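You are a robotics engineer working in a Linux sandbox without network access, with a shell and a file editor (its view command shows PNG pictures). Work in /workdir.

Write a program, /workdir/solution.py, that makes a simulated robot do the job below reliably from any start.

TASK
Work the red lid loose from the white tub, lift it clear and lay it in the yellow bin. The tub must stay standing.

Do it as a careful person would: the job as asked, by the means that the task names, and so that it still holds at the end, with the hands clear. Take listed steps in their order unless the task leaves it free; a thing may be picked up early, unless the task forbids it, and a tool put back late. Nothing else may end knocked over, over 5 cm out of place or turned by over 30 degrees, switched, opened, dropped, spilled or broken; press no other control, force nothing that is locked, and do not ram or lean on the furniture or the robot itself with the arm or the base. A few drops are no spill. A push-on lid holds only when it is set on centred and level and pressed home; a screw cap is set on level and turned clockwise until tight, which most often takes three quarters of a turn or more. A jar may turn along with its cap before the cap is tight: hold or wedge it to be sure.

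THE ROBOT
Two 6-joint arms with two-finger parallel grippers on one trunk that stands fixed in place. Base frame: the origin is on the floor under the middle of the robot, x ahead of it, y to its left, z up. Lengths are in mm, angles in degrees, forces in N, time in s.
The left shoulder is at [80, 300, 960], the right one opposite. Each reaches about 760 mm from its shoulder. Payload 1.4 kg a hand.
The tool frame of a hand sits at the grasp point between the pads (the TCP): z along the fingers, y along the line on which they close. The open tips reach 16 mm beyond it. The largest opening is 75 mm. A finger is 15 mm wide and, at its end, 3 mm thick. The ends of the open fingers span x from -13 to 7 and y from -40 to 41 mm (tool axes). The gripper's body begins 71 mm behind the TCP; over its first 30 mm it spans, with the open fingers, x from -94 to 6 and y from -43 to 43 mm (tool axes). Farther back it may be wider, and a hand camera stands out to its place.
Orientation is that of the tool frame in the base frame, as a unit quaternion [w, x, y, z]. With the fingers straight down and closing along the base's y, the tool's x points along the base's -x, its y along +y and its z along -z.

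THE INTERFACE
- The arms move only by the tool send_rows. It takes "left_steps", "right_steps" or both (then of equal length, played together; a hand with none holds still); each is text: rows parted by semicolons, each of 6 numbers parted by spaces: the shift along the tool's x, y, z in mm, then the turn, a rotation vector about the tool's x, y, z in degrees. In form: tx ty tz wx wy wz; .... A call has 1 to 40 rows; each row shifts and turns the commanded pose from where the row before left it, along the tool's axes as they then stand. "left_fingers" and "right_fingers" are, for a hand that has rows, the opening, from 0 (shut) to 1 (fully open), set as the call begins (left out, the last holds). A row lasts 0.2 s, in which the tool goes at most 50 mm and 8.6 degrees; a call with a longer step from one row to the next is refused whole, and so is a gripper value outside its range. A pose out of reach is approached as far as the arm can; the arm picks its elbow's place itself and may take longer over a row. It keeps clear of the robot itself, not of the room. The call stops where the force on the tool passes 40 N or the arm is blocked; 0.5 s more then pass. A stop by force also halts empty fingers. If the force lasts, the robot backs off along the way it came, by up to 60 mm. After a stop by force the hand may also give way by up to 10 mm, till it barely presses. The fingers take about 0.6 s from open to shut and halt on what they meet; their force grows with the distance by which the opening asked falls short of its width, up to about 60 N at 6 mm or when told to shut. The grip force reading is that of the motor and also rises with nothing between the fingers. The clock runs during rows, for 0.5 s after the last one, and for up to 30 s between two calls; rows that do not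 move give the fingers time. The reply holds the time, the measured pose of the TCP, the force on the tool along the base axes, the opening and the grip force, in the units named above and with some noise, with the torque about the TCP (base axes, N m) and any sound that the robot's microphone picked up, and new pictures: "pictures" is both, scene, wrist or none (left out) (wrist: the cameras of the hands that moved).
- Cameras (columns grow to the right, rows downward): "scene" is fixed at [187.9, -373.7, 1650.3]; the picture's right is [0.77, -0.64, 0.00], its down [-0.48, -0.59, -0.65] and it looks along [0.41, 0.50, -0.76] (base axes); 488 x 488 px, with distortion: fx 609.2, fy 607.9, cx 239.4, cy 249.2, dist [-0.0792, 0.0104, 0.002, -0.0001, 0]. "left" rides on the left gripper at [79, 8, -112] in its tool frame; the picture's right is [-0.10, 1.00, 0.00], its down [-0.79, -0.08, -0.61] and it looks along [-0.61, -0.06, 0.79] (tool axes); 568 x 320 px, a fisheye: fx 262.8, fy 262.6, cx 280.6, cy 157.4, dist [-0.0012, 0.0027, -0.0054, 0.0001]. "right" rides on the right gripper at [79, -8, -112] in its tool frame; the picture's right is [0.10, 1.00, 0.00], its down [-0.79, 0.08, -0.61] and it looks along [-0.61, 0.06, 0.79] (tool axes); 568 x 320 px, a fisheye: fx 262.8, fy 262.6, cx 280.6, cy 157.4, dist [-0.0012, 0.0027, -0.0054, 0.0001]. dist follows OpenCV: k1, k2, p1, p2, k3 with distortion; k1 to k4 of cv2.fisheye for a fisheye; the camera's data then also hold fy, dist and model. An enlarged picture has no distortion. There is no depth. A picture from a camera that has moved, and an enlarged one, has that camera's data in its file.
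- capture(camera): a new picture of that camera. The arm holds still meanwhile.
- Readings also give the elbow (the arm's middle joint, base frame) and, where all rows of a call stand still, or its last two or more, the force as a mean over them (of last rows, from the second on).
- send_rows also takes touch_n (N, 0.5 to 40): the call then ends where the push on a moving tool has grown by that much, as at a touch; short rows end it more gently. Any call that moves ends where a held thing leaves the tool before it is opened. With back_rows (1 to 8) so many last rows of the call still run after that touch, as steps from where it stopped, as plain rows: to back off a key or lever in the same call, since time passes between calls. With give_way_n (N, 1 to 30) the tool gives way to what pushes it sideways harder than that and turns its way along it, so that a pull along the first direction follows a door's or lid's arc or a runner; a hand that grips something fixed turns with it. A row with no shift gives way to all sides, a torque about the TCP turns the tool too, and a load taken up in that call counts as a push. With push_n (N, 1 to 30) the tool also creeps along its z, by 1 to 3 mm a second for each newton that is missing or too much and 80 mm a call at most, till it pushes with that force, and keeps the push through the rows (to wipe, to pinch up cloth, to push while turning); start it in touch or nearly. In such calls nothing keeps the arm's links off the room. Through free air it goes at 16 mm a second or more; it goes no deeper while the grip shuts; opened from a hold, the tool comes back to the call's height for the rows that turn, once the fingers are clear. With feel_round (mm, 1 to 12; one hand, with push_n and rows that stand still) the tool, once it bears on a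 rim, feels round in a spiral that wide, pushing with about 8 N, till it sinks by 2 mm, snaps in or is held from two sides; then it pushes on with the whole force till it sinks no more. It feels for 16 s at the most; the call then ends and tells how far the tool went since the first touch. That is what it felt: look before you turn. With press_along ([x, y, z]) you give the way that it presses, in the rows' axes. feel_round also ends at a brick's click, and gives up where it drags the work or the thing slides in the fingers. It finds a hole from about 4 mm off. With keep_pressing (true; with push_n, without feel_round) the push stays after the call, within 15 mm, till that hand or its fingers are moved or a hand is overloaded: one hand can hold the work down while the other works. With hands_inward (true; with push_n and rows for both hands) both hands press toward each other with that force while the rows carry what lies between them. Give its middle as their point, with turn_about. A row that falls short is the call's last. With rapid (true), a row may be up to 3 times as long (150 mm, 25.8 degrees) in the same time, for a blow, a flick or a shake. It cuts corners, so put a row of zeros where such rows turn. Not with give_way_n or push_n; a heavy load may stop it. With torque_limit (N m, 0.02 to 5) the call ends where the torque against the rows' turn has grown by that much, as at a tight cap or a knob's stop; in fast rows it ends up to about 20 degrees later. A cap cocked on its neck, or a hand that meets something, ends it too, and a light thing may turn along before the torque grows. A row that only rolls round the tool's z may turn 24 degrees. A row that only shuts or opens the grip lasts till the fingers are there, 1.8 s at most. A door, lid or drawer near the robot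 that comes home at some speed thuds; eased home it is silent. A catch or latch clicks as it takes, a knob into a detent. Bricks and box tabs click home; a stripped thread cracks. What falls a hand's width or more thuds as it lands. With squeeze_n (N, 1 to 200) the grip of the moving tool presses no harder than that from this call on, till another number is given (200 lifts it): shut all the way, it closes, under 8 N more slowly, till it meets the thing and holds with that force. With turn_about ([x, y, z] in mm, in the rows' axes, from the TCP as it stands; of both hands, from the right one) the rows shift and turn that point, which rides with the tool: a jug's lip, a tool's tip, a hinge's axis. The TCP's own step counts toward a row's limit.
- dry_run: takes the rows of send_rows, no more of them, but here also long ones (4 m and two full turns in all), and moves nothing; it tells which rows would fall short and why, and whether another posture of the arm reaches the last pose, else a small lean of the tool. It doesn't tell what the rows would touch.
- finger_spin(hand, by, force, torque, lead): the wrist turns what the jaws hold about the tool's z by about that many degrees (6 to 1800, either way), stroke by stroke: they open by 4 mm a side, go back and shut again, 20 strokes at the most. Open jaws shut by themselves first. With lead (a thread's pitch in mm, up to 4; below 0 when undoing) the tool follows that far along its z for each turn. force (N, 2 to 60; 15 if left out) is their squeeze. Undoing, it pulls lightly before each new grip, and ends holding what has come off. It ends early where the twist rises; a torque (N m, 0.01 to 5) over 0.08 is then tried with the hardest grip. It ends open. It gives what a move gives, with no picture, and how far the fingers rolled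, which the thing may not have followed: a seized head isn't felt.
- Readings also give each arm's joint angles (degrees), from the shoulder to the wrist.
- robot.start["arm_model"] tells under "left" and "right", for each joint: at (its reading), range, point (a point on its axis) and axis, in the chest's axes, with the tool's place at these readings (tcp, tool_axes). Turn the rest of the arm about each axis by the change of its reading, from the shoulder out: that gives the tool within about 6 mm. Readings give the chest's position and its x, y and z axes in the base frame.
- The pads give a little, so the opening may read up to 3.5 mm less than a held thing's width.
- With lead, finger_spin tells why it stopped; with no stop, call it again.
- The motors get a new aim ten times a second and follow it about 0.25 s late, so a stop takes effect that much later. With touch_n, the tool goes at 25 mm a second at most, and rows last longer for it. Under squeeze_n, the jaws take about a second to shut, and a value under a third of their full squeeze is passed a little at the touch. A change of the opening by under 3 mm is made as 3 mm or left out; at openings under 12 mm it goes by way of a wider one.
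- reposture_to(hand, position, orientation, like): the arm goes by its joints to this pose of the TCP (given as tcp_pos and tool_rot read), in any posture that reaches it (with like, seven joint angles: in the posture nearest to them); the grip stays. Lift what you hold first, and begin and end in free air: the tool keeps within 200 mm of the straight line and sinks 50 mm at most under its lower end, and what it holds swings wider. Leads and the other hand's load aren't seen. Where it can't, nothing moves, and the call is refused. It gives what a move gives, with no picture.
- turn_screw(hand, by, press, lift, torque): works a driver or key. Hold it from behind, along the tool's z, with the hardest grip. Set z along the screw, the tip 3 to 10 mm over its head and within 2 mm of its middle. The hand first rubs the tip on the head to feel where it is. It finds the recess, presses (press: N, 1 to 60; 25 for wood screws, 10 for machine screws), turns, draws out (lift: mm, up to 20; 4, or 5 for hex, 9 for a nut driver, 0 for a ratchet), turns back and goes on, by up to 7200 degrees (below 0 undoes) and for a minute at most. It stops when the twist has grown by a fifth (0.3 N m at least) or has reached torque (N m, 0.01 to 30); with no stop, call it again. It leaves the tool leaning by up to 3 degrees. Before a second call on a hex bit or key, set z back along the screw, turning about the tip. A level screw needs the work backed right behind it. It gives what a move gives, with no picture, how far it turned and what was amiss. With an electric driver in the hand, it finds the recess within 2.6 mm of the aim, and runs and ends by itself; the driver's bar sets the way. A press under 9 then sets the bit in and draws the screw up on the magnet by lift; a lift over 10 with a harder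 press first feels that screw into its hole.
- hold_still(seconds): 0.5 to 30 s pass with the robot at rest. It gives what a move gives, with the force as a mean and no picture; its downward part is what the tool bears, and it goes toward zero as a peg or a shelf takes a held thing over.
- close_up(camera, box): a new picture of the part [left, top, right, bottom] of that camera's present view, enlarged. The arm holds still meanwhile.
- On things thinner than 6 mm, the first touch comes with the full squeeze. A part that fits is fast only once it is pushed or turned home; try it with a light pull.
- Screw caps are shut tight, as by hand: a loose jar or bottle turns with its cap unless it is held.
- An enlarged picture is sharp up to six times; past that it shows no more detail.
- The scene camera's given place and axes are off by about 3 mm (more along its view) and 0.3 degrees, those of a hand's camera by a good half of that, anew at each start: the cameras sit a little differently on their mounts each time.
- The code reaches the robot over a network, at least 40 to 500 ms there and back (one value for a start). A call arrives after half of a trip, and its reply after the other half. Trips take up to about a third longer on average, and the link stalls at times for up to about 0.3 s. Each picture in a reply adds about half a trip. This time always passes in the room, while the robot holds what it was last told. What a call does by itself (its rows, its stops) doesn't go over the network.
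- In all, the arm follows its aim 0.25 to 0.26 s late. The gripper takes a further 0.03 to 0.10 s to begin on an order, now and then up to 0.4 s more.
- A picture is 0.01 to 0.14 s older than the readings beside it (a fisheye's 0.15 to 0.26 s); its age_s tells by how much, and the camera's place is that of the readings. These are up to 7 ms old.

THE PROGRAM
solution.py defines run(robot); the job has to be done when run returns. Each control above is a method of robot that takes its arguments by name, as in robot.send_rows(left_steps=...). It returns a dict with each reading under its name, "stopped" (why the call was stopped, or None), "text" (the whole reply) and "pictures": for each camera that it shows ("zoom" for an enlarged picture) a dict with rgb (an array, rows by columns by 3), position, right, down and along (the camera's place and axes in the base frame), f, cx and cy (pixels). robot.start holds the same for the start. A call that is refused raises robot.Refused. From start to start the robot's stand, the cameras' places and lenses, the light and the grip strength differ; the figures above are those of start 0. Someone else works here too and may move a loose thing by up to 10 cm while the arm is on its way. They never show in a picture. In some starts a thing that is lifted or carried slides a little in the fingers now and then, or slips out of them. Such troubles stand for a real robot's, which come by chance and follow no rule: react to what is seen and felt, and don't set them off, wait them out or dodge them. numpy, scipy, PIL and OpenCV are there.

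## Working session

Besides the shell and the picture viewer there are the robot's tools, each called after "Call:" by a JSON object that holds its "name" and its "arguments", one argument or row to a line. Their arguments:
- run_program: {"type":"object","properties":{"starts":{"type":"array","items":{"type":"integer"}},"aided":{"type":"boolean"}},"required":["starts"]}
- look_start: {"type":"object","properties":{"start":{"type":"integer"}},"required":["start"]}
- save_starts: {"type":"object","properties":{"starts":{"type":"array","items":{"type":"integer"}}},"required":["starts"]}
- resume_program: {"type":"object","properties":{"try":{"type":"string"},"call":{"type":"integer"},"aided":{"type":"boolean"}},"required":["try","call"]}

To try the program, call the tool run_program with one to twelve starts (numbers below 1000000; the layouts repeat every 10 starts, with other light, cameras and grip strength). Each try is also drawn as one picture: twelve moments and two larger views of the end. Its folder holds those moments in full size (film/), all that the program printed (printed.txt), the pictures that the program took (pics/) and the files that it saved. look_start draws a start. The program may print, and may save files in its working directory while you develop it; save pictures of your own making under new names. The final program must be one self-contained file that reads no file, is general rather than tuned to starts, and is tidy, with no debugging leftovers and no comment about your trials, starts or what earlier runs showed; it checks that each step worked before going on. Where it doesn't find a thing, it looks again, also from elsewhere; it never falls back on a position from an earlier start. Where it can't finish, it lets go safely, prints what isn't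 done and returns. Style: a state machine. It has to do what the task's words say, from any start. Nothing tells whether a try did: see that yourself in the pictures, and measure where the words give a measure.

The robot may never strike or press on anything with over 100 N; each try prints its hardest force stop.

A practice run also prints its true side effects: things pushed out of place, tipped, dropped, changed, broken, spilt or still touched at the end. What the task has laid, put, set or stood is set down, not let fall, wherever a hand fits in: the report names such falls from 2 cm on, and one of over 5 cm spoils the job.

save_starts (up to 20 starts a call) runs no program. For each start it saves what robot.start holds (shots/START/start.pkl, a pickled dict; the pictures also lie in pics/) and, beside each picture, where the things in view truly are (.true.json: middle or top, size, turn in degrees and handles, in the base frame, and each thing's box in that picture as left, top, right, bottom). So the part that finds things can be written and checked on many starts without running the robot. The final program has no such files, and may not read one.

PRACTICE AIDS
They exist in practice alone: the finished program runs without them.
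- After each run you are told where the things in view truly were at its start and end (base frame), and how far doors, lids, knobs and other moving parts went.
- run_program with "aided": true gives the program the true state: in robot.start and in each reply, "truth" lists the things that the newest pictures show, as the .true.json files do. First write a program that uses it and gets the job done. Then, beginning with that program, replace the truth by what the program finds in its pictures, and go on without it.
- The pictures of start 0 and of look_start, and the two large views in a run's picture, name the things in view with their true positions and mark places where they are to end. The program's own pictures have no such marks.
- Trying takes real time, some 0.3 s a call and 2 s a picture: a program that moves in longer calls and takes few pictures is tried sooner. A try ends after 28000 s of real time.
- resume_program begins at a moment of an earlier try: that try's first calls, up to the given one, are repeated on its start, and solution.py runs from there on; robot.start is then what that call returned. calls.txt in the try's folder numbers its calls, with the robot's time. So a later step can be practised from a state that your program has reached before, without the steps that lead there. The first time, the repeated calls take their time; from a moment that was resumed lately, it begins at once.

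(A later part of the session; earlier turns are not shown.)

```bash
cd /workdir; ls; wc -l src/*; cat src/p1_geo.py src/p2_see.py
```

```text
__pycache__
dev
pics
runs
shots
solution.py
src
src_v1
src_v2
start0
view
   93 src/p1_geo.py
  210 src/p2_see.py
  199 src/p3_arm.py
  111 src/p4_plan.py
  337 src/p5_job.py
  950 total
"""Pries the red lid off the white tub and lays it in the yellow bin.

One hand pinches the lid's rim.  The other presses its lower fingertip against
the far side of the tub and opens, so that its upper finger levers the rim up.
Lengths are in mm, angles in degrees, forces in N.
"""
import itertools
from collections import namedtuple

import cv2
import numpy as np
from scipy.optimize import least_squares
from scipy.spatial.transform import Rotation

LID_RADIUS, LID_THICKNESS = 71.0, 10.3
TUB_TOP_RADIUS, TUB_FOOT_RADIUS, TUB_HEIGHT = 64.5, 57.0, 100.0
LID_HEIGHT = 97.5                    # of the seated lid's middle above the table
BIN_LENGTH, BIN_WIDTH, BIN_HEIGHT, BIN_FLOOR = 250.0, 190.0, 80.0, 3.5
FULL_OPENING = 75.0
UP = np.array([0.0, 0.0, 1.0])


# ---------------------------------------------------------------- geometry

Pose = namedtuple("Pose", "p R")


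def norm(v):
    return float(np.linalg.norm(v))


def unit(v):
    return v / np.linalg.norm(v, axis=-1, keepdims=True)


def bearing(angle):
    """The level unit vector at this angle from the base's x axis."""
    return np.array([np.cos(np.radians(angle)), np.sin(np.radians(angle)), 0.0])


def turn(vector):
    """The rotation matrix of a rotation vector in degrees."""
    return Rotation.from_rotvec(vector, degrees=True).as_matrix()


def turn_vector(matrix):
    return Rotation.from_matrix(matrix).as_rotvec(degrees=True)


def hand_axes(heading, pitch, roll):
    """Tool axes for fingers that point along a heading, pitched downward."""
    z = bearing(heading) * np.cos(np.radians(pitch)) - UP * np.sin(np.radians(pitch))
    y = bearing(heading + 90)
    return np.column_stack([np.cross(y, z), y, z]) @ turn([0, 0, roll])


def hand_angles(axes):
    """Heading, pitch and roll of these tool axes."""
    z = axes[:, 2]
    pitch = np.degrees(np.arcsin(np.clip(-z[2], -1, 1)))
    heading = np.degrees(np.arctan2(z[1], z[0])) if pitch < 85 else 0.0
    rest = hand_axes(heading, pitch, 0).T @ axes
    return np.array([heading, pitch, np.degrees(np.arctan2(rest[1, 0], rest[0, 0]))])


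def within(frame, pose):
    """The pose in the frame's own axes."""
    return Pose((pose.p - frame.p) @ frame.R, frame.R.T @ pose.R)


def carried(frame, pose):
    """The reverse of within."""
    return Pose(frame.p + frame.R @ pose.p, frame.R @ pose.R)


def shifted(pose, by):
    return Pose(pose.p + by, pose.R)


def tilt_of(pose):
    return float(np.degrees(np.arccos(min(1.0, abs(pose.R[2, 2])))))


def ring(radius, height, count=72):
    angles = np.linspace(0, 2 * np.pi, count, endpoint=False)
    return np.column_stack([radius * np.cos(angles), radius * np.sin(angles), np.full(count, height)])


def rounded_ring(length, width, radius, height):
    points = ring(radius, height, 32) @ turn([0, 0, 5.625]).T
    points[:, :2] += np.sign(points[:, :2]) * (np.array([length, width]) / 2 - radius)
    return points


# ------------------------------------------------------------------ vision

# A thing's coloured area takes in the hull of its core and stays within that of its whole.
Shape = namedtuple("Shape", "core whole")
Fit = namedtuple("Fit", "p R cost misfit seen")

LID_EDGES = np.vstack([ring(LID_RADIUS, -LID_THICKNESS / 2), ring(LID_RADIUS, LID_THICKNESS / 2)])
BIN_RIM = np.vstack([rounded_ring(BIN_LENGTH, BIN_WIDTH, 21, BIN_HEIGHT - drop) for drop in (0, 3)])
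LID_IN_HAND = turn([90, 0, 0])       # the axes of a pinched lid in those of the hand
LID_SHAPE = Shape(LID_EDGES, LID_EDGES)
BIN_SHAPE = Shape(BIN_RIM, np.vstack([BIN_RIM, rounded_ring(BIN_LENGTH - 20, BIN_WIDTH - 20, 14, 0)]))


def despeckle(mask):
    return cv2.morphologyEx(mask.astype(np.uint8), cv2.MORPH_OPEN, np.ones((3, 3), np.uint8))


def vivid_parts(mask, strength):
    """The mask without its paler pieces, which are reflections."""
    count, labels, stats, _ = cv2.connectedComponentsWithStats(despeckle(mask))
    levels = np.array([np.percentile(strength[labels == k], 85) if k and stats[k, cv2.CC_STAT_AREA] >= 40 else 0
                       for k in range(count)])
    return (levels > max(0.45, 0.8 * levels.max()))[labels]


class View:
    """A picture with its camera model and its red and yellow areas."""

    def __init__(self, picture):
        self.position = np.array(picture["position"], float)
        axes = np.array([picture["right"], picture["down"], picture["along"]], float)
        self.axes = Rotation.from_matrix(axes).as_matrix()
        self.f = float(picture["f"])
        self.matrix = np.array([[self.f, 0, picture["cx"]],
                                [0, picture.get("fy", self.f), picture["cy"]], [0, 0, 1]])
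        self.fisheye = picture.get("model") == "fisheye"
        self.dist = np.array(picture.get("dist", np.zeros(5)), float)
        self.rgb = cv2.GaussianBlur(np.asarray(picture["rgb"], np.float32), (0, 0), 0.7)
        self.height, self.width = self.rgb.shape[:2]
        r, g, b = np.moveaxis(self.rgb, 2, 0)
        low = np.minimum(r, g)
        excess = r - np.maximum(g, b)
        self.red = vivid_parts((excess > 0.33 * r + 4) & (g - b < 0.25 * (r - b)) & (r > 28), excess / (r + 8))
        self.yellow = (low - b > 0.5 * low + 4) & (g - b > 0.45 * (r - b)) & (r > 0.95 * g) & (r > 35)

    def turn_about(self, point, rotation):
        self.position = point + rotation @ (self.position - point)
        self.axes = self.axes @ rotation.T

    def rays(self, pixels):
        pixels = np.asarray(pixels, float).reshape(-1, 1, 2)
        flat = (cv2.fisheye if self.fisheye else cv2).undistortPoints(pixels, self.matrix, self.dist)
        return unit(np.column_stack([flat.reshape(-1, 2), np.ones(len(pixels))])) @ self.axes

    def pixels(self, points):
        local = (np.reshape(points, (-1, 3)) - self.position) @ self.axes.T
        local[:, 2] = np.maximum(local[:, 2], 1e-3)
        project = (cv2.fisheye if self.fisheye else cv2).projectPoints
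        return project(local[None], np.zeros(3), np.zeros(3), self.matrix, self.dist)[0].reshape(-1, 2)

    def shows(self, pixels, margin=3):
        inside = np.all((pixels >= margin) & (pixels < [self.width - margin, self.height - margin]), axis=1)
        if self.fisheye:
            inside &= np.linalg.norm(pixels - self.matrix[:2, 2], axis=1) < self.width / 2 - 12
        return inside

    def area_of(self, points):
        """The mask of the picture that the hull of these points takes up."""
        mask = np.zeros((self.height, self.width), np.uint8)
        corners = np.clip(self.pixels(points), -1e4, 1e4).round().astype(np.int32)
        cv2.fillConvexPoly(mask, cv2.convexHull(corners), 1)
        return mask > 0


def patches(mask, least=60):
    """The separate things in a colour mask, largest first; close pieces count as one."""
    count, labels, stats, _ = cv2.connectedComponentsWithStats(despeckle(mask))
    areas = np.r_[0, stats[1:, cv2.CC_STAT_AREA]]
    clean = ((areas >= max(least, 0.03 * areas.max()))[labels]).astype(np.uint8)
    reach = 2 * int(0.15 * np.sqrt(areas.max())) + 1
    count, labels = cv2.connectedComponents(cv2.dilate(clean, np.ones((reach, reach), np.uint8)))
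    found = [(labels == k) & (clean > 0) for k in range(1, count)]
    return sorted(found, key=np.count_nonzero, reverse=True)[:3]


def hull_distances(points, corners):
    """How far the points lie outside the convex hull of the corners (below 0: inside)."""
    hull = corners[cv2.convexHull(corners.astype(np.float32), returnPoints=False)[:, 0]]
    sides = np.roll(hull, -1, axis=0) - hull
    normals = unit(np.column_stack([sides[:, 1], -sides[:, 0]]))
    return np.max(points @ normals.T - np.sum(hull * normals, axis=1), axis=1)


def hull_area(points):
    return max(1.0, cv2.contourArea(cv2.convexHull(points.astype(np.float32))))


class Outline:
    """The outer edge of a patch, in a plane that faces the camera."""

    def __init__(self, view, patch):
        self.view = view
        contours, _ = cv2.findContours(patch.astype(np.uint8), cv2.RETR_EXTERNAL, cv2.CHAIN_APPROX_NONE)
        pixels = np.vstack(contours).reshape(-1, 2)
        rays = view.rays(pixels)
        self.middle = unit(rays.mean(axis=0))
        across = unit(np.cross(view.axes[1], self.middle))
        self.basis = np.array([across, np.cross(self.middle, across), self.middle])
        edge = self.flatten(rays)
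        self.area = hull_area(edge)
        self.span = float(np.max(np.linalg.norm(edge - edge.mean(axis=0), axis=1))) / view.f
        edge = edge[(hull_distances(edge, edge) > -2.5) & view.shows(pixels)]
        self.edge = edge[::max(1, len(edge) // 150)]

    def flatten(self, directions):
        local = directions @ self.basis.T
        return self.view.f * local[:, :2] / np.maximum(local[:, 2:], 0.2 * np.linalg.norm(local, axis=1)[:, None])

    def image_of(self, points, pose):
        return self.flatten(pose.p + points @ pose.R.T - self.view.position)

    def errors(self, shape, pose):
        """By how many pixels each edge point lies outside the whole or inside the core."""
        whole, core = (hull_distances(self.edge, self.image_of(points, pose)) + 0.5
                       for points in (shape.whole, shape.core))
        return np.maximum(whole, 0) + np.minimum(core, 0)

    def fit(self, shape, guess, shift_spread, turn_spread):
        """The pose near the guess in which the shape has this outline.

        Parts of the outline may belong to something in front, so edge points
        inside the shape count for less than those outside it.
        """
        spread = np.r_[shift_spread, turn_spread].astype(float)
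        weight = np.sqrt(40 / len(self.edge))

        def placed(x):
            return Pose(guess.p + x[:3] * spread[:3], turn(x[3:] * spread[3:]) @ guess.R)

        def residuals(x, scale):
            e = self.errors(shape, placed(x)) / scale
            cost = np.where(e < 0, np.log1p(e ** 2), 2 * (np.sqrt(1 + e ** 2) - 1))
            return np.r_[weight * np.sign(e) * np.sqrt(cost), x]

        x = np.zeros(6)
        for scale in (4.0, 1.0):
            result = least_squares(residuals, x, args=(scale,), xtol=1e-4, ftol=1e-4, max_nfev=40)
            x = result.x
        pose = placed(x)
        return Fit(*pose, result.cost, float(np.percentile(np.abs(self.errors(shape, pose)), 35)),
                   self.area / hull_area(self.image_of(shape.whole, pose)))


def best_fit(view, candidates, shape, guesses_for, least_seen):
    """The best believable fit of the shape to one of the patches; None if there is none, or two alike."""
    fits = []
    for patch in filter(np.any, candidates):
        outline = Outline(view, patch)
        if len(outline.edge) >= 25:
            fits += [outline.fit(shape, *guess) for guess in guesses_for(outline)]
    fits = sorted((fit for fit in fits if fit.misfit < 1.0 and least_seen < fit.seen < 1.1), key=lambda fit: fit.cost)
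    if not fits or any(norm(fit.p - fits[0].p) > 20 and fit.cost < 1.3 * fits[0].cost + 2 for fit in fits):
        return None
    return fits[0]


def find_lid(view, tilt_spread=1.0):
    """The lid, wherever it is in the picture."""
    def guesses(outline):
        middle = view.position + outline.middle * LID_RADIUS / outline.span
        return [(Pose(middle, np.eye(3)), [80] * 3, [tilt_spread, tilt_spread, 0])]
    return best_fit(view, patches(view.red), LID_SHAPE, guesses, 0.55)


def track_lid(view, expected, shift_spread, tilt_spread):
    """The lid, near where it is expected."""
    guess = (expected, [shift_spread] * 3, [tilt_spread, tilt_spread, 0])
    around = view.area_of(expected.p + LID_EDGES * [1.4, 1.4, 6] @ expected.R.T)
    return best_fit(view, [view.red & around], LID_SHAPE, lambda outline: [guess], 0.12)


def find_held_lid(view, hand, middle):
    """The lid in a hand's fingers, where its middle would be here if it did not droop."""
    level = Pose(hand.p, hand.R @ LID_IN_HAND)
    outward = middle @ LID_IN_HAND
    axis = level.R @ unit(np.cross(UP, outward))
    edges = LID_EDGES + outward
    guesses = [(Pose(hand.p, turn(droop * axis) @ level.R), [4] * 3, [4, 4, 0]) for droop in (0, 7, 14, 21)]
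    around = view.area_of(hand.p + (LID_EDGES * [1.4, 1.4, 15] + outward) @ level.R.T)
    fit = best_fit(view, [view.red & around], Shape(edges, edges), lambda outline: guesses, 0.12)
    return fit and fit._replace(p=fit.p + fit.R @ outward)


def find_bin(view, table, tilt_spread=0.0):
    """The bin, standing on a table of this height, with its length pointing away from the robot."""
    def guesses(outline):
        middle = view.position + outline.middle * (table + 50 - view.position[2]) / min(outline.middle[2], -0.1)
        spreads = [100, 100, 2], [tilt_spread, tilt_spread, 60]
        return [(Pose(middle - UP * 50, turn([0, 0, yaw])), *spreads) for yaw in (0, 45, -45, 90)]
    fit = best_fit(view, patches(view.yellow), BIN_SHAPE, guesses, 0.35)
    return fit._replace(R=fit.R @ turn([0, 0, 180])) if fit and fit.R[0, 0] < 0 else fit


def has_moved(view, mask, shape, pose):
    """Whether a thing's colour now shows beside the place where it was."""
    points = pose.p + shape.whole @ pose.R.T
    place = cv2.dilate(view.area_of(points).astype(np.uint8), np.ones((5, 5), np.uint8)) > 0
    around = view.area_of(points[:, None] + ring(110, 0, 8))
    return np.count_nonzero(despeckle(mask & around & ~place)) > 0.04 * np.count_nonzero(place)
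```

```bash
cd /workdir; cat src/p3_arm.py src/p4_plan.py
```

```text
# ------------------------------------------------------------------ motion

JOINTS = [0, 1, 3, 4, 5, 6]          # the third entry of the readings is no joint
ELBOW = 2                            # among these; it reads 0 when straight
STIFFNESS = np.array([80.0, 80.0, 80.0, 10.0, 10.0, 10.0])    # N m per radian
MOST_LAG = np.array([6.5, 6.5, 6.5, 11.0, 11.0, 11.0])        # of a pushing joint behind its command
# The least by which its command must lead a joint to turn it forward, or back, against friction.
LEAD_FORWARD = np.array([0.15, 0.65, 0.3, 0.3, 0.15, 0.2])
LEAD_BACK = np.array([-0.25, -0.8, -0.5, -0.7, -0.3, -0.25])


class Trouble(Exception):
    """A step did not work out; the hands let go and the job is taken up afresh."""


def path(start, end, count):
    """Poses along a straight line, with heading, pitch and roll changing evenly."""
    first, last = hand_angles(start.R), hand_angles(end.R)
    shares = np.arange(1, count) / count
    return [Pose(start.p + s * (end.p - start.p), hand_axes(*(first + s * (last - first))))
            for s in shares] + [end]


def rows_text(poses):
    rows = [np.r_[a.R.T @ (b.p - a.p), turn_vector(a.R.T @ b.R)] for a, b in zip(poses, poses[1:])]
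    return "; ".join(" ".join(f"{value:.3f}" for value in row) for row in rows)


class Arm:
    """One arm: its kinematics, its readings and the pose it was last told."""

    def __init__(self, name, start):
        model = start["arm_model"][name]
        chest, chest_axes = np.array(start["chest position"]), np.array(start["chest axes"])
        self.name = name
        self.side = 1 if name == "left" else -1
        self.zero = np.array(model["at"])[JOINTS]
        self.low, self.high = np.array(model["range"])[JOINTS].T
        self.pivots = chest + np.array(model["point"])[JOINTS] @ chest_axes
        self.axles = unit(np.array(model["axis"])[JOINTS] @ chest_axes)
        self.tool = Pose(chest + np.array(model["tcp"]) @ chest_axes,
                         Rotation.from_matrix((np.array(model["tool_axes"]) @ chest_axes).T).as_matrix())
        self.skew = np.eye(3)        # the axes that are read, in the hand's true axes
        self.read(start)
        self.command = self.reading
        self.adrift = False          # whether a stop has left the command unknown

    def read(self, reply):
        if self.name + "_tcp_pos" in reply:
            w, x, y, z = reply[self.name + "_tool_rot"]
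            self.reading = Pose(np.array(reply[self.name + "_tcp_pos"], float),
                                Rotation.from_quat([x, y, z, w]).as_matrix())
            self.joints = np.array(reply[self.name + "_joint angles"], float)[JOINTS]
            self.width = reply[self.name + "_width"]

    @property
    def pose(self):
        return Pose(self.reading.p, self.reading.R @ self.skew.T)

    def forward(self, joints):
        """The tool's pose and its Jacobian (m and radians) at these joint angles."""
        R, shift, axles, pivots = np.eye(3), np.zeros(3), [], []
        for axle, pivot, angle in zip(self.axles, self.pivots, np.radians(joints - self.zero)):
            axles.append(R @ axle)
            pivots.append(R @ pivot + shift)
            R = R @ cv2.Rodrigues(axle * angle)[0]
            shift = pivots[-1] - R @ pivot
        p = R @ self.tool.p + shift
        return Pose(p, R @ self.tool.R), np.hstack([np.cross(axles, p - np.array(pivots)) / 1000, axles]).T

    def inverse(self, pose, joints):
        """The joint angles that come nearest to the pose from the given ones, and whether they reach it."""
        low, high = self.low + 1, self.high - 1
        for _ in range(30):
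            at, jacobian = self.forward(joints)
            error = np.r_[(pose.p - at.p) / 1000, 0.1 * np.radians(turn_vector(pose.R @ at.R.T))]
            if norm(error) < 1e-4:
                return joints, True
            jacobian[3:] *= 0.1
            step = np.linalg.lstsq(jacobian, error, rcond=1e-3)[0]
            jacobian[:, ((joints <= low) & (step < 0)) | ((joints >= high) & (step > 0))] = 0
            step = np.degrees(np.linalg.solve(jacobian.T @ jacobian + 2e-5 * np.eye(6), jacobian.T @ error))
            joints = np.clip(joints + step * min(1, 20 / max(np.abs(step).max(), 1)), low, high)
        return joints, False

    def within_reach(self, poses):
        """The poses, with each one that is out of reach replaced by the nearest that is not."""
        joints, reachable = self.joints, []
        for pose in poses:
            joints, reached = self.inverse(pose, joints)
            reachable.append(pose if reached else self.forward(joints)[0])
        return reachable

    def flex(self, joints, force):
        """By how much the command must lead the soft joints to push with this force at the fingertips."""
        at, jacobian = self.forward(joints)
        wrench = np.r_[force, np.cross(at.R[:, 2] * 0.016, force)]
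        return np.degrees(jacobian.T @ wrench / STIFFNESS)

    def aim(self, pose):
        """The command for a true pose."""
        return Pose(pose.p, pose.R @ self.skew)

    def aim_ahead(self, pose):
        """The same, led by as much as each joint is going to trail its command."""
        jacobian = self.forward(self.joints)[1]

        def turns_to(goal):
            gap = np.r_[(goal.p - self.reading.p) / 1000, np.radians(turn_vector(goal.R @ self.reading.R.T))]
            return np.degrees(np.linalg.lstsq(jacobian, gap, rcond=5e-3)[0])

        goal = self.aim(pose)
        lead, way = np.clip(turns_to(self.command), -3, 3), turns_to(goal)
        needed = np.where(way > 0, np.maximum(lead, LEAD_FORWARD), np.minimum(lead, LEAD_BACK))
        ahead = jacobian @ np.radians(lead + (needed - lead) * np.minimum(1, np.abs(way) / 0.12))
        return Pose(goal.p + 1000 * ahead[:3], turn(np.degrees(ahead[3:])) @ goal.R)


class Rig:
    """The robot's calls, in terms of poses."""

    def __init__(self, robot):
        self.robot = robot
        self.left, self.right = Arm("left", robot.start), Arm("right", robot.start)
        self.arms = (self.left, self.right)
        self.popped = False

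    def note(self, reply):
        for arm in self.arms:
            arm.read(reply)
        self.popped |= any(line.startswith("heard") and "pop" in line for line in reply["text"].splitlines())
        return reply

    def send(self, commands, step=30.0, swing=6.0, wait=0, widths=None, **options):
        """Runs the arms to these commands, by at most step mm and swing degrees a row."""
        count = 1
        for arm, goal in commands.items():
            angles = norm(hand_angles(goal.R) - hand_angles(arm.command.R))
            count = max(count, int(np.ceil(max(norm(goal.p - arm.command.p) / step, angles / swing))))
        poses = {arm: arm.within_reach(path(arm.command, goal, count)) for arm, goal in commands.items()}
        poses = {arm: line + line[-1:] * wait for arm, line in poses.items()}
        options.update({arm.name + "_fingers": width / FULL_OPENING for arm, width in (widths or {}).items()})
        for first in range(0, count + wait, 40):
            for arm in commands:
                part = poses[arm][first:first + 40]
                options[arm.name + "_steps"] = rows_text([arm.command] + part)
                arm.command = part[-1]
            reply = self.note(self.robot.send_rows(**options))
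            if reply["stopped"] or "out of reach" in reply["text"]:
                for arm in commands:
                    arm.command, arm.adrift = arm.reading, True
                raise Trouble(f"a move ended early ({reply['stopped'] or 'out of reach'})")

    def move(self, poses, **options):
        self.send({arm: arm.aim(pose) for arm, pose in poses.items()}, **options)

    def creep(self, arm, pose, stride=6.0, tolerance=1.2, corrections=5):
        """Goes to the pose in short moves, each making up for the lag of the one before."""
        start = arm.pose
        for waypoint in path(start, pose, max(1, int(np.ceil(norm(pose.p - start.p) / stride)))):
            self.send({arm: arm.aim_ahead(waypoint)}, step=max(4.0, stride / 2), swing=3)
        for _ in range(corrections):
            if norm(pose.p - arm.pose.p) < tolerance:
                break
            self.send({arm: arm.aim_ahead(pose)}, step=4, swing=3)

    def regain(self, arm):
        """Makes the command known again after a stop; the hand must be in free air."""
        if arm.adrift:
            goal, joints = arm.reading, np.insert(arm.joints, 2, 0)
            self.note(self.robot.reposture_to(hand=arm.name, position=goal.p.tolist(), like=joints.tolist(),
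                                              orientation=np.roll(Rotation.from_matrix(goal.R).as_quat(), 1).tolist()))
            arm.command, arm.adrift = goal, False

    def grip(self, arm, width, wait=3, **options):
        self.send({arm: arm.command}, widths={arm: width}, wait=wait, **options)

    def brace(self, rests, forces):
        """Makes each arm push with its force from its rest (joint angles and pose).

        The forces are scaled down where a joint would trail its command by more than it may.
        """
        flexes = {arm: arm.flex(rests[arm][0], force) for arm, force in forces.items()}
        excess = max(1, *(np.max(np.abs(flex) / MOST_LAG) for flex in flexes.values()))
        commands = {}
        for arm, (joints, rest) in rests.items():
            slack, taut = arm.forward(joints)[0], arm.forward(joints + flexes[arm] / excess)[0]
            commands[arm] = Pose(rest.p + taut.p - slack.p, taut.R @ slack.R.T @ rest.R)
        self.send(commands, step=5, swing=1.8, wait=1)

    def hand_view(self, arm):
        view = View(self.note(self.robot.capture(camera=arm.name))["pictures"][arm.name])
        view.turn_about(arm.reading.p, arm.pose.R @ arm.reading.R.T)
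        return view

    def scene_view(self):
        return View(self.note(self.robot.capture(camera="scene"))["pictures"]["scene"])


# ---------------------------------------------------------------- planning

PINCH_OPENING, WIDE_OPENING = 32.0, 50.0
OVERHANG = 30.0                      # by which the loose lid is drawn aside
RESTING_RISE = 8.0                   # of a lid that lies level on the tub's rim above a seated one
DEEP_HOLD = np.array([-28.0, 0.0, 58.0])     # the lid's middle in the hand's axes, for carrying
PRY_DEPTH = 17.0                     # of the prying tips below the lid's middle
PRY_ROLL = -111.0                    # past upright, so that the lower finger alone bears on the wall
# For each go at prying: the angle between the fingers and the wall's normal, and the force on the wall.
PRY_GOES = ((28, 12.5), (28, 14.0), (24, 16.0))


def hand_balls(arm):
    """Balls (x, y, z, radius in tool axes) that stand for the fingers' roots, hand, wrist and camera."""
    balls = [(x, y, z, 12) for x in (-82, -57, -31, -6) for y in (-31, 31) for z in (-81, -93)]
    balls += [(x, y, z, 10) for y in (-22, 22) for x, z in ((-3, -35), (-25, -35), (-3, -58), (-45, -58))]
    balls += [(-44, 0, z, 36) for z in (-125, -165, -205, -245)]
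    balls += [(x, 8 * arm.side, -112, r) for x, r in ((20, 8), (45, 8), (79, 16))]
    return np.array(balls, float)


def clearance(arm, pose, bin_pose):
    """The least gap between the hand and the table or the bin, which is taken as a solid block."""
    balls = hand_balls(arm)
    local = (pose.p + balls[:, :3] @ pose.R.T - bin_pose.p) @ bin_pose.R
    outside = np.abs(local[:, :2]) - (np.array([BIN_LENGTH, BIN_WIDTH]) / 2 - 20)
    beside = np.linalg.norm(np.maximum(outside, 0), axis=1) - 20
    above = local[:, 2] - BIN_HEIGHT
    gaps = np.where((beside > 0) & (above > 0), np.hypot(beside, above), np.maximum(beside, above))
    return float(np.min(np.minimum(gaps, local[:, 2]) - balls[:, 3]))


def postures(arm, poses):
    """The joint angles for these poses, one after the other; None if one is out of reach."""
    heading, pitch, roll = hand_angles(poses[0].R)
    joints = np.array([0, 60, 80, pitch - 60, 90 + arm.side * heading, -arm.side * roll], float)
    visited = []
    for pose in poses:
        joints, reached = arm.inverse(arm.aim(pose), joints)
        if not reached:
            return None
        visited.append(joints)
    return np.array(visited)


class Approach(namedtuple("Approach", "heading pitch roll inward depth")):
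    """How a hand meets the tub: its angles, the bearing from its tips to the tub's axis,
    and the depth of its tips below the lid's middle."""

    @property
    def axes(self):
        return hand_axes(self.heading, self.pitch, self.roll)

    @property
    def corner(self):
        """The corner of the fingertips that comes first to the tub's wall, in tool axes."""
        return np.array([6.0 if self.axes[:, 0] @ bearing(self.inward) > 0 else -4.0, 0.0, 16.0])

    def at(self, lid, gap, rise=0.0):
        """The hand's pose with its tips this far from the tub's wall."""
        tips = lid - bearing(self.inward) * (TUB_TOP_RADIUS - 1.2 + gap) + UP * (rise - self.depth)
        return Pose(tips - self.axes @ self.corner, self.axes)

    def lookout(self, lid):
        """A pose from which the hand's camera sees the whole lid from a little above."""
        axes = hand_axes(self.heading, 4, 90 * np.sign(self.roll))
        return Pose(lid - bearing(self.heading) * 122 + axes[:, 0] * 20 + UP * 42, axes)

    def strain(self, arm, lid, bin_pose):
        """How ill the approach suits this arm and place; infinite where it won't do."""
        poses = [self.lookout(lid), self.at(lid, 20), self.at(lid, -5)]
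        gap = min(clearance(arm, pose, bin_pose) for pose in poses)
        joints = postures(arm, poses) if gap >= 4 else None
        if joints is None:
            return np.inf
        bend = joints[:, ELBOW].min()
        joints = np.vstack([joints, joints[-1] + arm.flex(joints[-1], bearing(self.inward) * PRY_GOES[0][1])])
        room = np.min(np.minimum(joints - arm.low, arm.high - joints))
        if room < 2 or bend < 30:
            return np.inf
        return 0.3 * max(0, 10 - room) ** 2 + 0.05 * max(0, 22 - gap) ** 2 + 0.02 * max(0, 70 - bend) ** 2


def pinch_choices():
    """Level approaches for the hand that takes the rim, each with a cost."""
    for heading, slant in itertools.product(range(10, 61, 5), range(15, 41, 5)):
        yield Approach(heading, 0, -90, heading + slant, 0.0), 0.02 * (slant - 20) ** 2


def pry_choices():
    """Level approaches for the prying hand, each with a cost."""
    for heading in range(-85, -34, 5):
        yield Approach(heading, 0, PRY_ROLL, heading - PRY_GOES[0][0], PRY_DEPTH), 0.0


def workable(arm, choices, lid, bin_pose):
    rated = [(approach, cost + approach.strain(arm, lid, bin_pose)) for approach, cost in choices]
    return [(approach, cost) for approach, cost in rated if cost < np.inf]


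def best_pair(pinches, pries):
    """The cheapest pinch and pry that face each other across the tub, or None."""
    best, least = None, np.inf
    for (pinch, a), (pry, b) in itertools.product(pinches, pries):
        askew = abs(pry.inward + 180 - pinch.inward)
        cost = a + b + 0.06 * askew ** 2
        if askew <= 60 and cost < least:
            best, least = (pinch, pry), cost
    return best
```

```bash
cd /workdir; cat src/p5_job.py; cat dev/build.sh dev/q.py dev/ed.py dev/pp.sh
```

```text
# ----------------------------------------------------------------- the job

LAY_PITCH = 36.0                     # of the fingers, as the lid's far edge lands
LAY_REACH = 95.0                     # from the bin's middle to where that edge lands
# Stages of letting the near edge down: the fingers' pitch and opening, the lid's tilt,
# and how far the lower finger still reaches under it.
LETTING_DOWN = ((42, 19, 32, 19), (48, 30, 26, 18), (54, 39, 19, 16), (59, 45, 12, 12), (63, 48, 5, 2))
MOST_TROUBLES = 10
# Hand positions (x, distance to the side, z) and pitches from which to look over the table.
VIEWPOINTS = ((330, 180, 1040, 60), (400, 300, 970, 90), (400, 380, 1040, 60), (420, 170, 1150, 20))


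def shade(view, area):
    """The colours of an area, without their brightness."""
    colours = view.rgb[area]
    return colours / (colours.sum(axis=1, keepdims=True) + 1)


def lies_in(bin_pose, lid):
    x, y, z = (lid - bin_pose.p) @ bin_pose.R
    return abs(x) < BIN_LENGTH / 2 - 55 and abs(y) < BIN_WIDTH / 2 - 55 and z < BIN_HEIGHT / 2


class Job:
    """The states of the job; each one returns the next, or None when there is no more to do."""

    def __init__(self, robot):
        self.rig = Rig(robot)
        self.left, self.right = self.rig.arms
        self.table = None            # its height
        self.lid = None              # its middle
        self.bin = None
        self.offsets = {}            # of each arm's own reckoning from these places
        self.pinch = self.pry = None
        self.ways_out = {}           # the poses by which each hand gets back to free air
        self.foot = None             # the left hand's pose, and the place and colour of the tub's foot from there
        self.held = None             # the lid's pose in the right hand's axes
        self.seat = None             # the seated lid's middle, by the right arm's reckoning
        self.lifted_from = None
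        self.pries = 0
        self.troubles = []
        self.undone = "the lid is not in the bin"

    # -- looking

    def park(self, viewpoint):
        x, y, z, pitch = viewpoint
        self.rig.move({arm: Pose(np.array([x, arm.side * y, z], float),
                                 hand_axes(-arm.side * min(30, 90 - pitch), pitch, 0)) for arm in self.rig.arms})

    def sight_lid(self, arm):
        """Finds the level lid with a hand's camera, and learns from it how that hand truly leans."""
        fit = find_lid(self.rig.hand_view(arm), 4)
        if fit is None:
            raise Trouble(f"the {arm.name} camera does not see the lid")
        hand = arm.pose
        arm.skew = hand.R.T @ fit.R @ arm.reading.R
        return hand.p + fit.R.T @ (fit.p - hand.p)

    def follow_lid(self, arm, expected, spread):
        fit = track_lid(self.rig.hand_view(arm), Pose(expected, np.eye(3)), spread, 0.7)
        if fit is None or norm(fit.p - expected) > 10 + 2 * spread:
            raise Trouble("the lid is not where it was")
        return fit.p

    def foot_colours(self, lid):
        """The colours that the left camera sees at the foot of a tub that stands under this place."""
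        view = self.rig.hand_view(self.left)
        toward = view.position - lid
        facing = np.degrees(np.arctan2(toward[1], toward[0]))
        points = [lid + bearing(facing + angle) * TUB_FOOT_RADIUS + UP * (height - LID_HEIGHT)
                  for angle in (-25, 0, 25) for height in (10, 24)]
        return shade(view, view.area_of(np.array(points)))

    def tub_stands(self):
        place, colour = self.foot
        return np.mean(np.linalg.norm(self.foot_colours(place) - colour, axis=1) < 0.04) > 0.5

    def has_lid(self):
        return self.held is not None and 6 < self.right.width < 13.5

    def check_hold(self, view):
        """Makes sure that the lid is in the fingers, and notes how it sits there now."""
        if not self.has_lid():
            raise Trouble("the lid is not in the fingers")
        hand = self.right.pose
        fit = find_held_lid(view, hand, self.held.p * [1, 0, 1])
        if fit:
            self.held = within(hand, fit)

    def low_point(self, axes):
        """The held lid's lowest point, from the TCP of a hand with these axes."""
        lid = carried(Pose(0, axes), self.held)
        edges = lid.p + LID_EDGES @ lid.R.T
        return edges[np.argmin(edges[:, 2])]

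    # -- states

    def survey(self):
        for viewpoint in VIEWPOINTS:
            self.park(viewpoint)
            for arm in (None,) + self.rig.arms * (viewpoint == VIEWPOINTS[-1]):
                view = self.rig.hand_view(arm) if arm else self.rig.scene_view()
                lid = find_lid(view, 4 if arm else 1)
                if lid is None:
                    continue
                self.table = self.table or lid.p[2] - LID_HEIGHT
                self.lid, self.bin = lid.p, find_bin(view, self.table)
                if self.bin is None:
                    continue
                if lies_in(self.bin, self.lid):
                    self.undone = None
                    return None
                if self.lid[2] < self.table + LID_HEIGHT / 2:
                    raise Trouble("the lid has fallen")
                return self.stage
        raise Trouble("the lid or the bin is not to be seen")

    def plan(self):
        def options(arm, choices):
            offset = self.offsets.get(arm, 0)
            return workable(arm, choices, self.lid + offset, Pose(self.bin.p + offset, self.bin.R))

        pair = best_pair(options(self.right, pinch_choices()), options(self.left, pry_choices()))
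        if pair is None:
            raise Trouble("the hands cannot get at the tub from both sides")
        self.pinch, self.pry = pair
        return {arm: approach.lookout(self.lid + self.offsets.get(arm, 0))
                for arm, approach in ((self.right, self.pinch), (self.left, self.pry))}

    def stage(self):
        rig = self.rig
        self.offsets = {}
        lookouts = self.plan()
        above = {arm: Pose(pose.p + [-30, arm.side * 20, 50], hand_axes(*hand_angles(pose.R) * [0.7, 7, 0.9]))
                 for arm, pose in lookouts.items()}
        rig.move(above, widths={self.right: PINCH_OPENING, self.left: 0})
        self.ways_out = {arm: [pose] for arm, pose in above.items()}
        rig.move(lookouts, step=20, wait=1)
        view = rig.scene_view()
        if (has_moved(view, view.red, LID_SHAPE, Pose(self.lid, np.eye(3)))
                or has_moved(view, view.yellow, BIN_SHAPE, self.bin)):
            raise Trouble("the tub or the bin has been moved")
        self.offsets = {arm: self.sight_lid(arm) - self.lid for arm in rig.arms}
        if max(map(norm, self.offsets.values())) > 55:
            raise Trouble("the tub has been moved")
        rig.move(self.plan(), step=15, wait=1)
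        return self.take_rim

    def take_rim(self):
        rig, arm = self.rig, self.right
        lid = self.sight_lid(arm)
        if norm(lid - self.lid - self.offsets[arm]) > 20:
            raise Trouble("the tub has been moved")
        self.ways_out[arm][:-1] = [self.pinch.lookout(lid)]
        rig.creep(arm, self.pinch.at(lid, 20), stride=30, tolerance=3)
        lid = self.follow_lid(arm, lid, 5)
        self.ways_out[arm].insert(0, self.pinch.at(lid, 20))
        rig.creep(arm, self.pinch.at(lid, -4))
        lid = self.follow_lid(arm, lid + bearing(self.pinch.inward) * 4, 5)
        rig.grip(arm, 0, wait=5, squeeze_n=200)
        self.held = within(arm.pose, Pose(lid, np.eye(3)))
        self.check_hold(rig.hand_view(arm))
        self.seat = carried(arm.pose, self.held).p
        return self.pry_loose

    def pry_loose(self):
        rig, left, right = self.rig, self.left, self.right
        slant, force = PRY_GOES[self.pries % len(PRY_GOES)]
        pry = self.pry._replace(inward=self.pry.heading - slant)
        lid = self.sight_lid(left)
        self.foot = lid, np.median(self.foot_colours(lid), axis=0)
        lookout = pry.lookout(lid)
        self.ways_out[left][:-1] = [lookout]
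        rig.creep(left, path(lookout, pry.at(lid, 22), 2)[0], stride=30, tolerance=5)
        lid = self.follow_lid(left, lid, 6)
        rig.creep(left, pry.at(lid, 22), stride=25, tolerance=3)
        lid = self.follow_lid(left, lid, 3)
        self.ways_out[left].insert(0, pry.at(lid, 22))
        rig.creep(left, pry.at(lid, 0))
        rests = {arm: (arm.joints, arm.reading) for arm in rig.arms}
        across = bearing(pry.inward + 180 + np.clip((self.pinch.inward - pry.inward - 180) / 2, -15, 15))
        rig.popped = False
        for push in (5, force):
            rig.brace(rests, {left: push * (0.12 * UP - across), right: push * (across - 0.15 * UP)})
        width = 4
        while width < 36 and not rig.popped:
            width += 4.5
            rig.grip(left, width, wait=1)
        rig.send({left: rests[left][1], right: shifted(rests[right][1], UP * 6 * rig.popped)},
                 step=15, swing=5, widths={left: width + 4})
        rig.move({left: self.ways_out[left].pop(0)}, step=8)
        rig.move({left: self.ways_out[left].pop(0)}, step=15, wait=1, widths={left: 0})
        self.pries += 1
        if rig.popped:
            return self.draw_aside
        if self.pries % len(PRY_GOES) and self.has_lid():
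            return self.pry_loose
        raise Trouble("the lid has not come loose")

    def draw_aside(self):
        """Sets the loose lid down so that it juts out over the tub, where the fingers can take more of it."""
        rig, arm = self.rig, self.right
        axes = self.pinch.axes
        for _ in range(4):
            self.check_hold(rig.hand_view(arm))
            over_rim = arm.pose.p[2] + self.low_point(arm.pose.R)[2] - (self.seat[2] + TUB_HEIGHT - LID_HEIGHT)
            if over_rim > 4:
                break
            rig.creep(arm, Pose(arm.pose.p + UP * min(22, 9 - over_rim), axes), stride=11, tolerance=2.5)
        else:
            raise Trouble("the lid does not come clear of the tub")
        if not self.tub_stands():
            rig.creep(arm, Pose(self.seat - axes @ self.held.p, axes), stride=11, tolerance=2.5)
            raise Trouble("the tub comes up with the lid")
        aside = Pose(arm.pose.p - axes[:, 2] * OVERHANG, axes)
        rig.creep(arm, aside, stride=18, tolerance=2.5)
        aside.p[2] = self.seat[2] + RESTING_RISE
        rig.creep(arm, aside, stride=11, tolerance=2, corrections=1)
        self.lid = arm.pose.p + axes @ self.held.p
        self.held = None
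        self.ways_out[arm][0] = shifted(aside, -axes[:, 2] * 20)
        for width in (20, 32, WIDE_OPENING):
            rig.grip(arm, width, wait=1)
        return self.take_hold

    def take_hold(self):
        rig, arm = self.rig, self.right
        axes = self.pinch.axes
        fit = track_lid(rig.hand_view(arm), Pose(self.lid - UP * 3, turn(8 * axes[:, 0])), 6, 5)
        if fit is None:
            raise Trouble("the lid is not where it was")
        goal = fit.p - axes @ DEEP_HOLD
        goal[2] = self.seat[2] + RESTING_RISE
        rig.creep(arm, Pose(goal, axes), stride=10, tolerance=2)
        for width in (32, 20, 0):
            rig.grip(arm, width, wait=1 if width else 4)
        self.held = within(arm.pose, Pose(np.r_[fit.p[:2], arm.pose.p[2]], np.eye(3)))
        self.check_hold(rig.hand_view(arm))
        return self.lift

    def lift(self):
        rig, arm = self.rig, self.right
        self.lifted_from = arm.pose
        rig.creep(arm, shifted(arm.pose, UP * 55), stride=28, tolerance=8)
        self.check_hold(rig.hand_view(arm))
        if not self.tub_stands():
            raise Trouble("the tub does not stand where it stood")
        return self.carry

    def laying(self, height, pitch=LAY_PITCH):
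        """The hand's pose in which the held lid's lowest point is this high over the bin's floor."""
        along = self.bin.R[:, 0]
        axes = hand_axes(np.degrees(np.arctan2(along[1], along[0])), pitch, -90)
        lid = carried(Pose(0, axes), self.held)
        ahead = np.max((lid.p + LID_EDGES @ lid.R.T - lid.p) @ along)
        p = self.bin.p + along * (LAY_REACH - ahead) - lid.p
        p[2] = self.bin.p[2] + BIN_FLOOR + height - self.low_point(axes)[2]
        return Pose(p, axes)

    def carry(self):
        rig, arm = self.rig, self.right
        self.bin = shifted(self.bin, self.offsets[arm])
        rig.move({arm: self.laying(150, 0)}, step=20, swing=4)
        self.ways_out[arm] = []
        rig.move({arm: self.laying(105)}, step=20, swing=4, wait=1)
        return self.lay

    def lay(self):
        rig, arm = self.rig, self.right
        view = rig.hand_view(arm)
        self.check_hold(view)
        seen = find_bin(view, self.bin.p[2], 1.0)
        if seen is None:
            raise Trouble("the bin is not under the hand")
        self.bin = Pose(seen.p, turn([0, 0, turn_vector(seen.R)[2]]))
        self.ways_out[arm] = [self.laying(105)]
        rig.creep(arm, self.laying(35), stride=25, tolerance=3)
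        self.check_hold(rig.hand_view(arm))
        down = self.laying(1)
        rig.creep(arm, down, stride=12, tolerance=2.5, corrections=1)
        along, heading = self.bin.R[:, 0], hand_angles(down.R)[0]
        beside = self.held.p[0]
        chord = LID_RADIUS + np.sqrt(max(0, LID_RADIUS ** 2 - max(0, abs(beside) - 6) ** 2))
        far_edge = self.bin.p + along * LAY_REACH + UP * BIN_FLOOR - down.R[:, 0] * beside
        self.held = self.lifted_from = None
        for pitch, width, tilt, overlap in LETTING_DOWN:
            axes = hand_axes(heading, pitch, -90)
            near_edge = far_edge + chord * (UP * np.sin(np.radians(tilt)) - along * np.cos(np.radians(tilt)))
            pose = Pose(near_edge - axes @ [0, width / 2, 16 - overlap], axes)
            rig.send({arm: arm.aim_ahead(pose)}, step=4, swing=1.8, widths={arm: width})
        rig.creep(arm, shifted(pose, -along * 6), tolerance=4, corrections=0)
        rig.move({arm: shifted(pose, -along * 6 - pose.R[:, 2] * 25)}, step=6)
        rig.move({arm: shifted(pose, UP * 90 - pose.R[:, 2] * 50)}, step=20, wait=1)
        self.ways_out[arm] = []
        return self.inspect

    def inspect(self):
        view = self.rig.hand_view(self.right)
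        lid = find_lid(view, 3)
        if lid is None or not lies_in(self.bin, lid.p):
            raise Trouble("the lid does not lie in the bin")
        self.undone = None if self.tub_stands() else "the tub does not stand where it stood"
        self.clear_hands()
        return None

    def clear_hands(self):
        rig = self.rig
        rig.send({arm: arm.reading for arm in rig.arms}, step=15, swing=5, wait=2)
        if self.held is not None:
            rig.grip(self.right, PINCH_OPENING)
        self.held = self.lifted_from = None
        for arm in rig.arms:
            way = self.ways_out.get(arm, [])
            while way:
                rig.move({arm: way.pop(0)}, step=12)
            rig.regain(arm)

    def recover(self):
        if len(self.troubles) < MOST_TROUBLES and self.lifted_from and self.has_lid():
            return self.lay
        self.clear_hands()
        return self.survey if len(self.troubles) < MOST_TROUBLES else None


def run(robot):
    job = Job(robot)
    state = job.survey
    while state:
        try:
            state = state()
        except (Trouble, robot.Refused) as trouble:
            job.troubles.append(str(trouble))
            print("Trouble:", trouble)
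            state = job.recover if len(job.troubles) < MOST_TROUBLES + 3 else None
    print(f"Not done: {job.undone}." if job.undone else "Done.")
#!/bin/bash
cd /workdir
if [ "$1" = final ]; then cat src/p[1-9]*.py > solution.py; else cat src/p[1-9]*.py dev/tail.py "$@" > solution.py; fi
python3 -m py_compile solution.py && wc -l solution.py
QUIET=()
MOST_TROUBLES=3
_run2=run
def run(robot):
    import contextlib
    with open('log.txt','w') as f, contextlib.redirect_stdout(f): _run2(robot)
    print('; '.join(JOB.troubles),'| pries',JOB.pries,'|',JOB.undone)
class F:
    def __init__(s,f): s.f='/workdir/'+f; s.s=open(s.f).read()
    def sub(s,a,b):
        assert s.s.count(a)==1,(a,s.s.count(a)); s.s=s.s.replace(a,b); open(s.f,'w').write(s.s); return s
    def between(s,a,b,new):
        i=s.s.index(a); j=s.s.index(b,i) if b else len(s.s); s.s=s.s[:i]+new+s.s[j:]; open(s.f,'w').write(s.s); return s
G,S,A,P,J=[F('src/'+n) for n in('p1_geo.py','p2_see.py','p3_arm.py','p4_plan.py','p5_job.py')]
#!/bin/bash
# usage: pp.sh run from to
grep -v "capture" $(ls /workdir/runs/$1/log.txt /workdir/runs/$1/printed.txt 2>/dev/null | head -1) | grep -v '^$' | sed 's/ e\[[^]]*\]//; s/  */ /g; s/\[ /[/g' | cut -c1-150 | awk -v a=$2 -v b=$3 '/^\[[0-9]+\]/{n=substr($1,2)+0} n>=a&&n<=b'
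```

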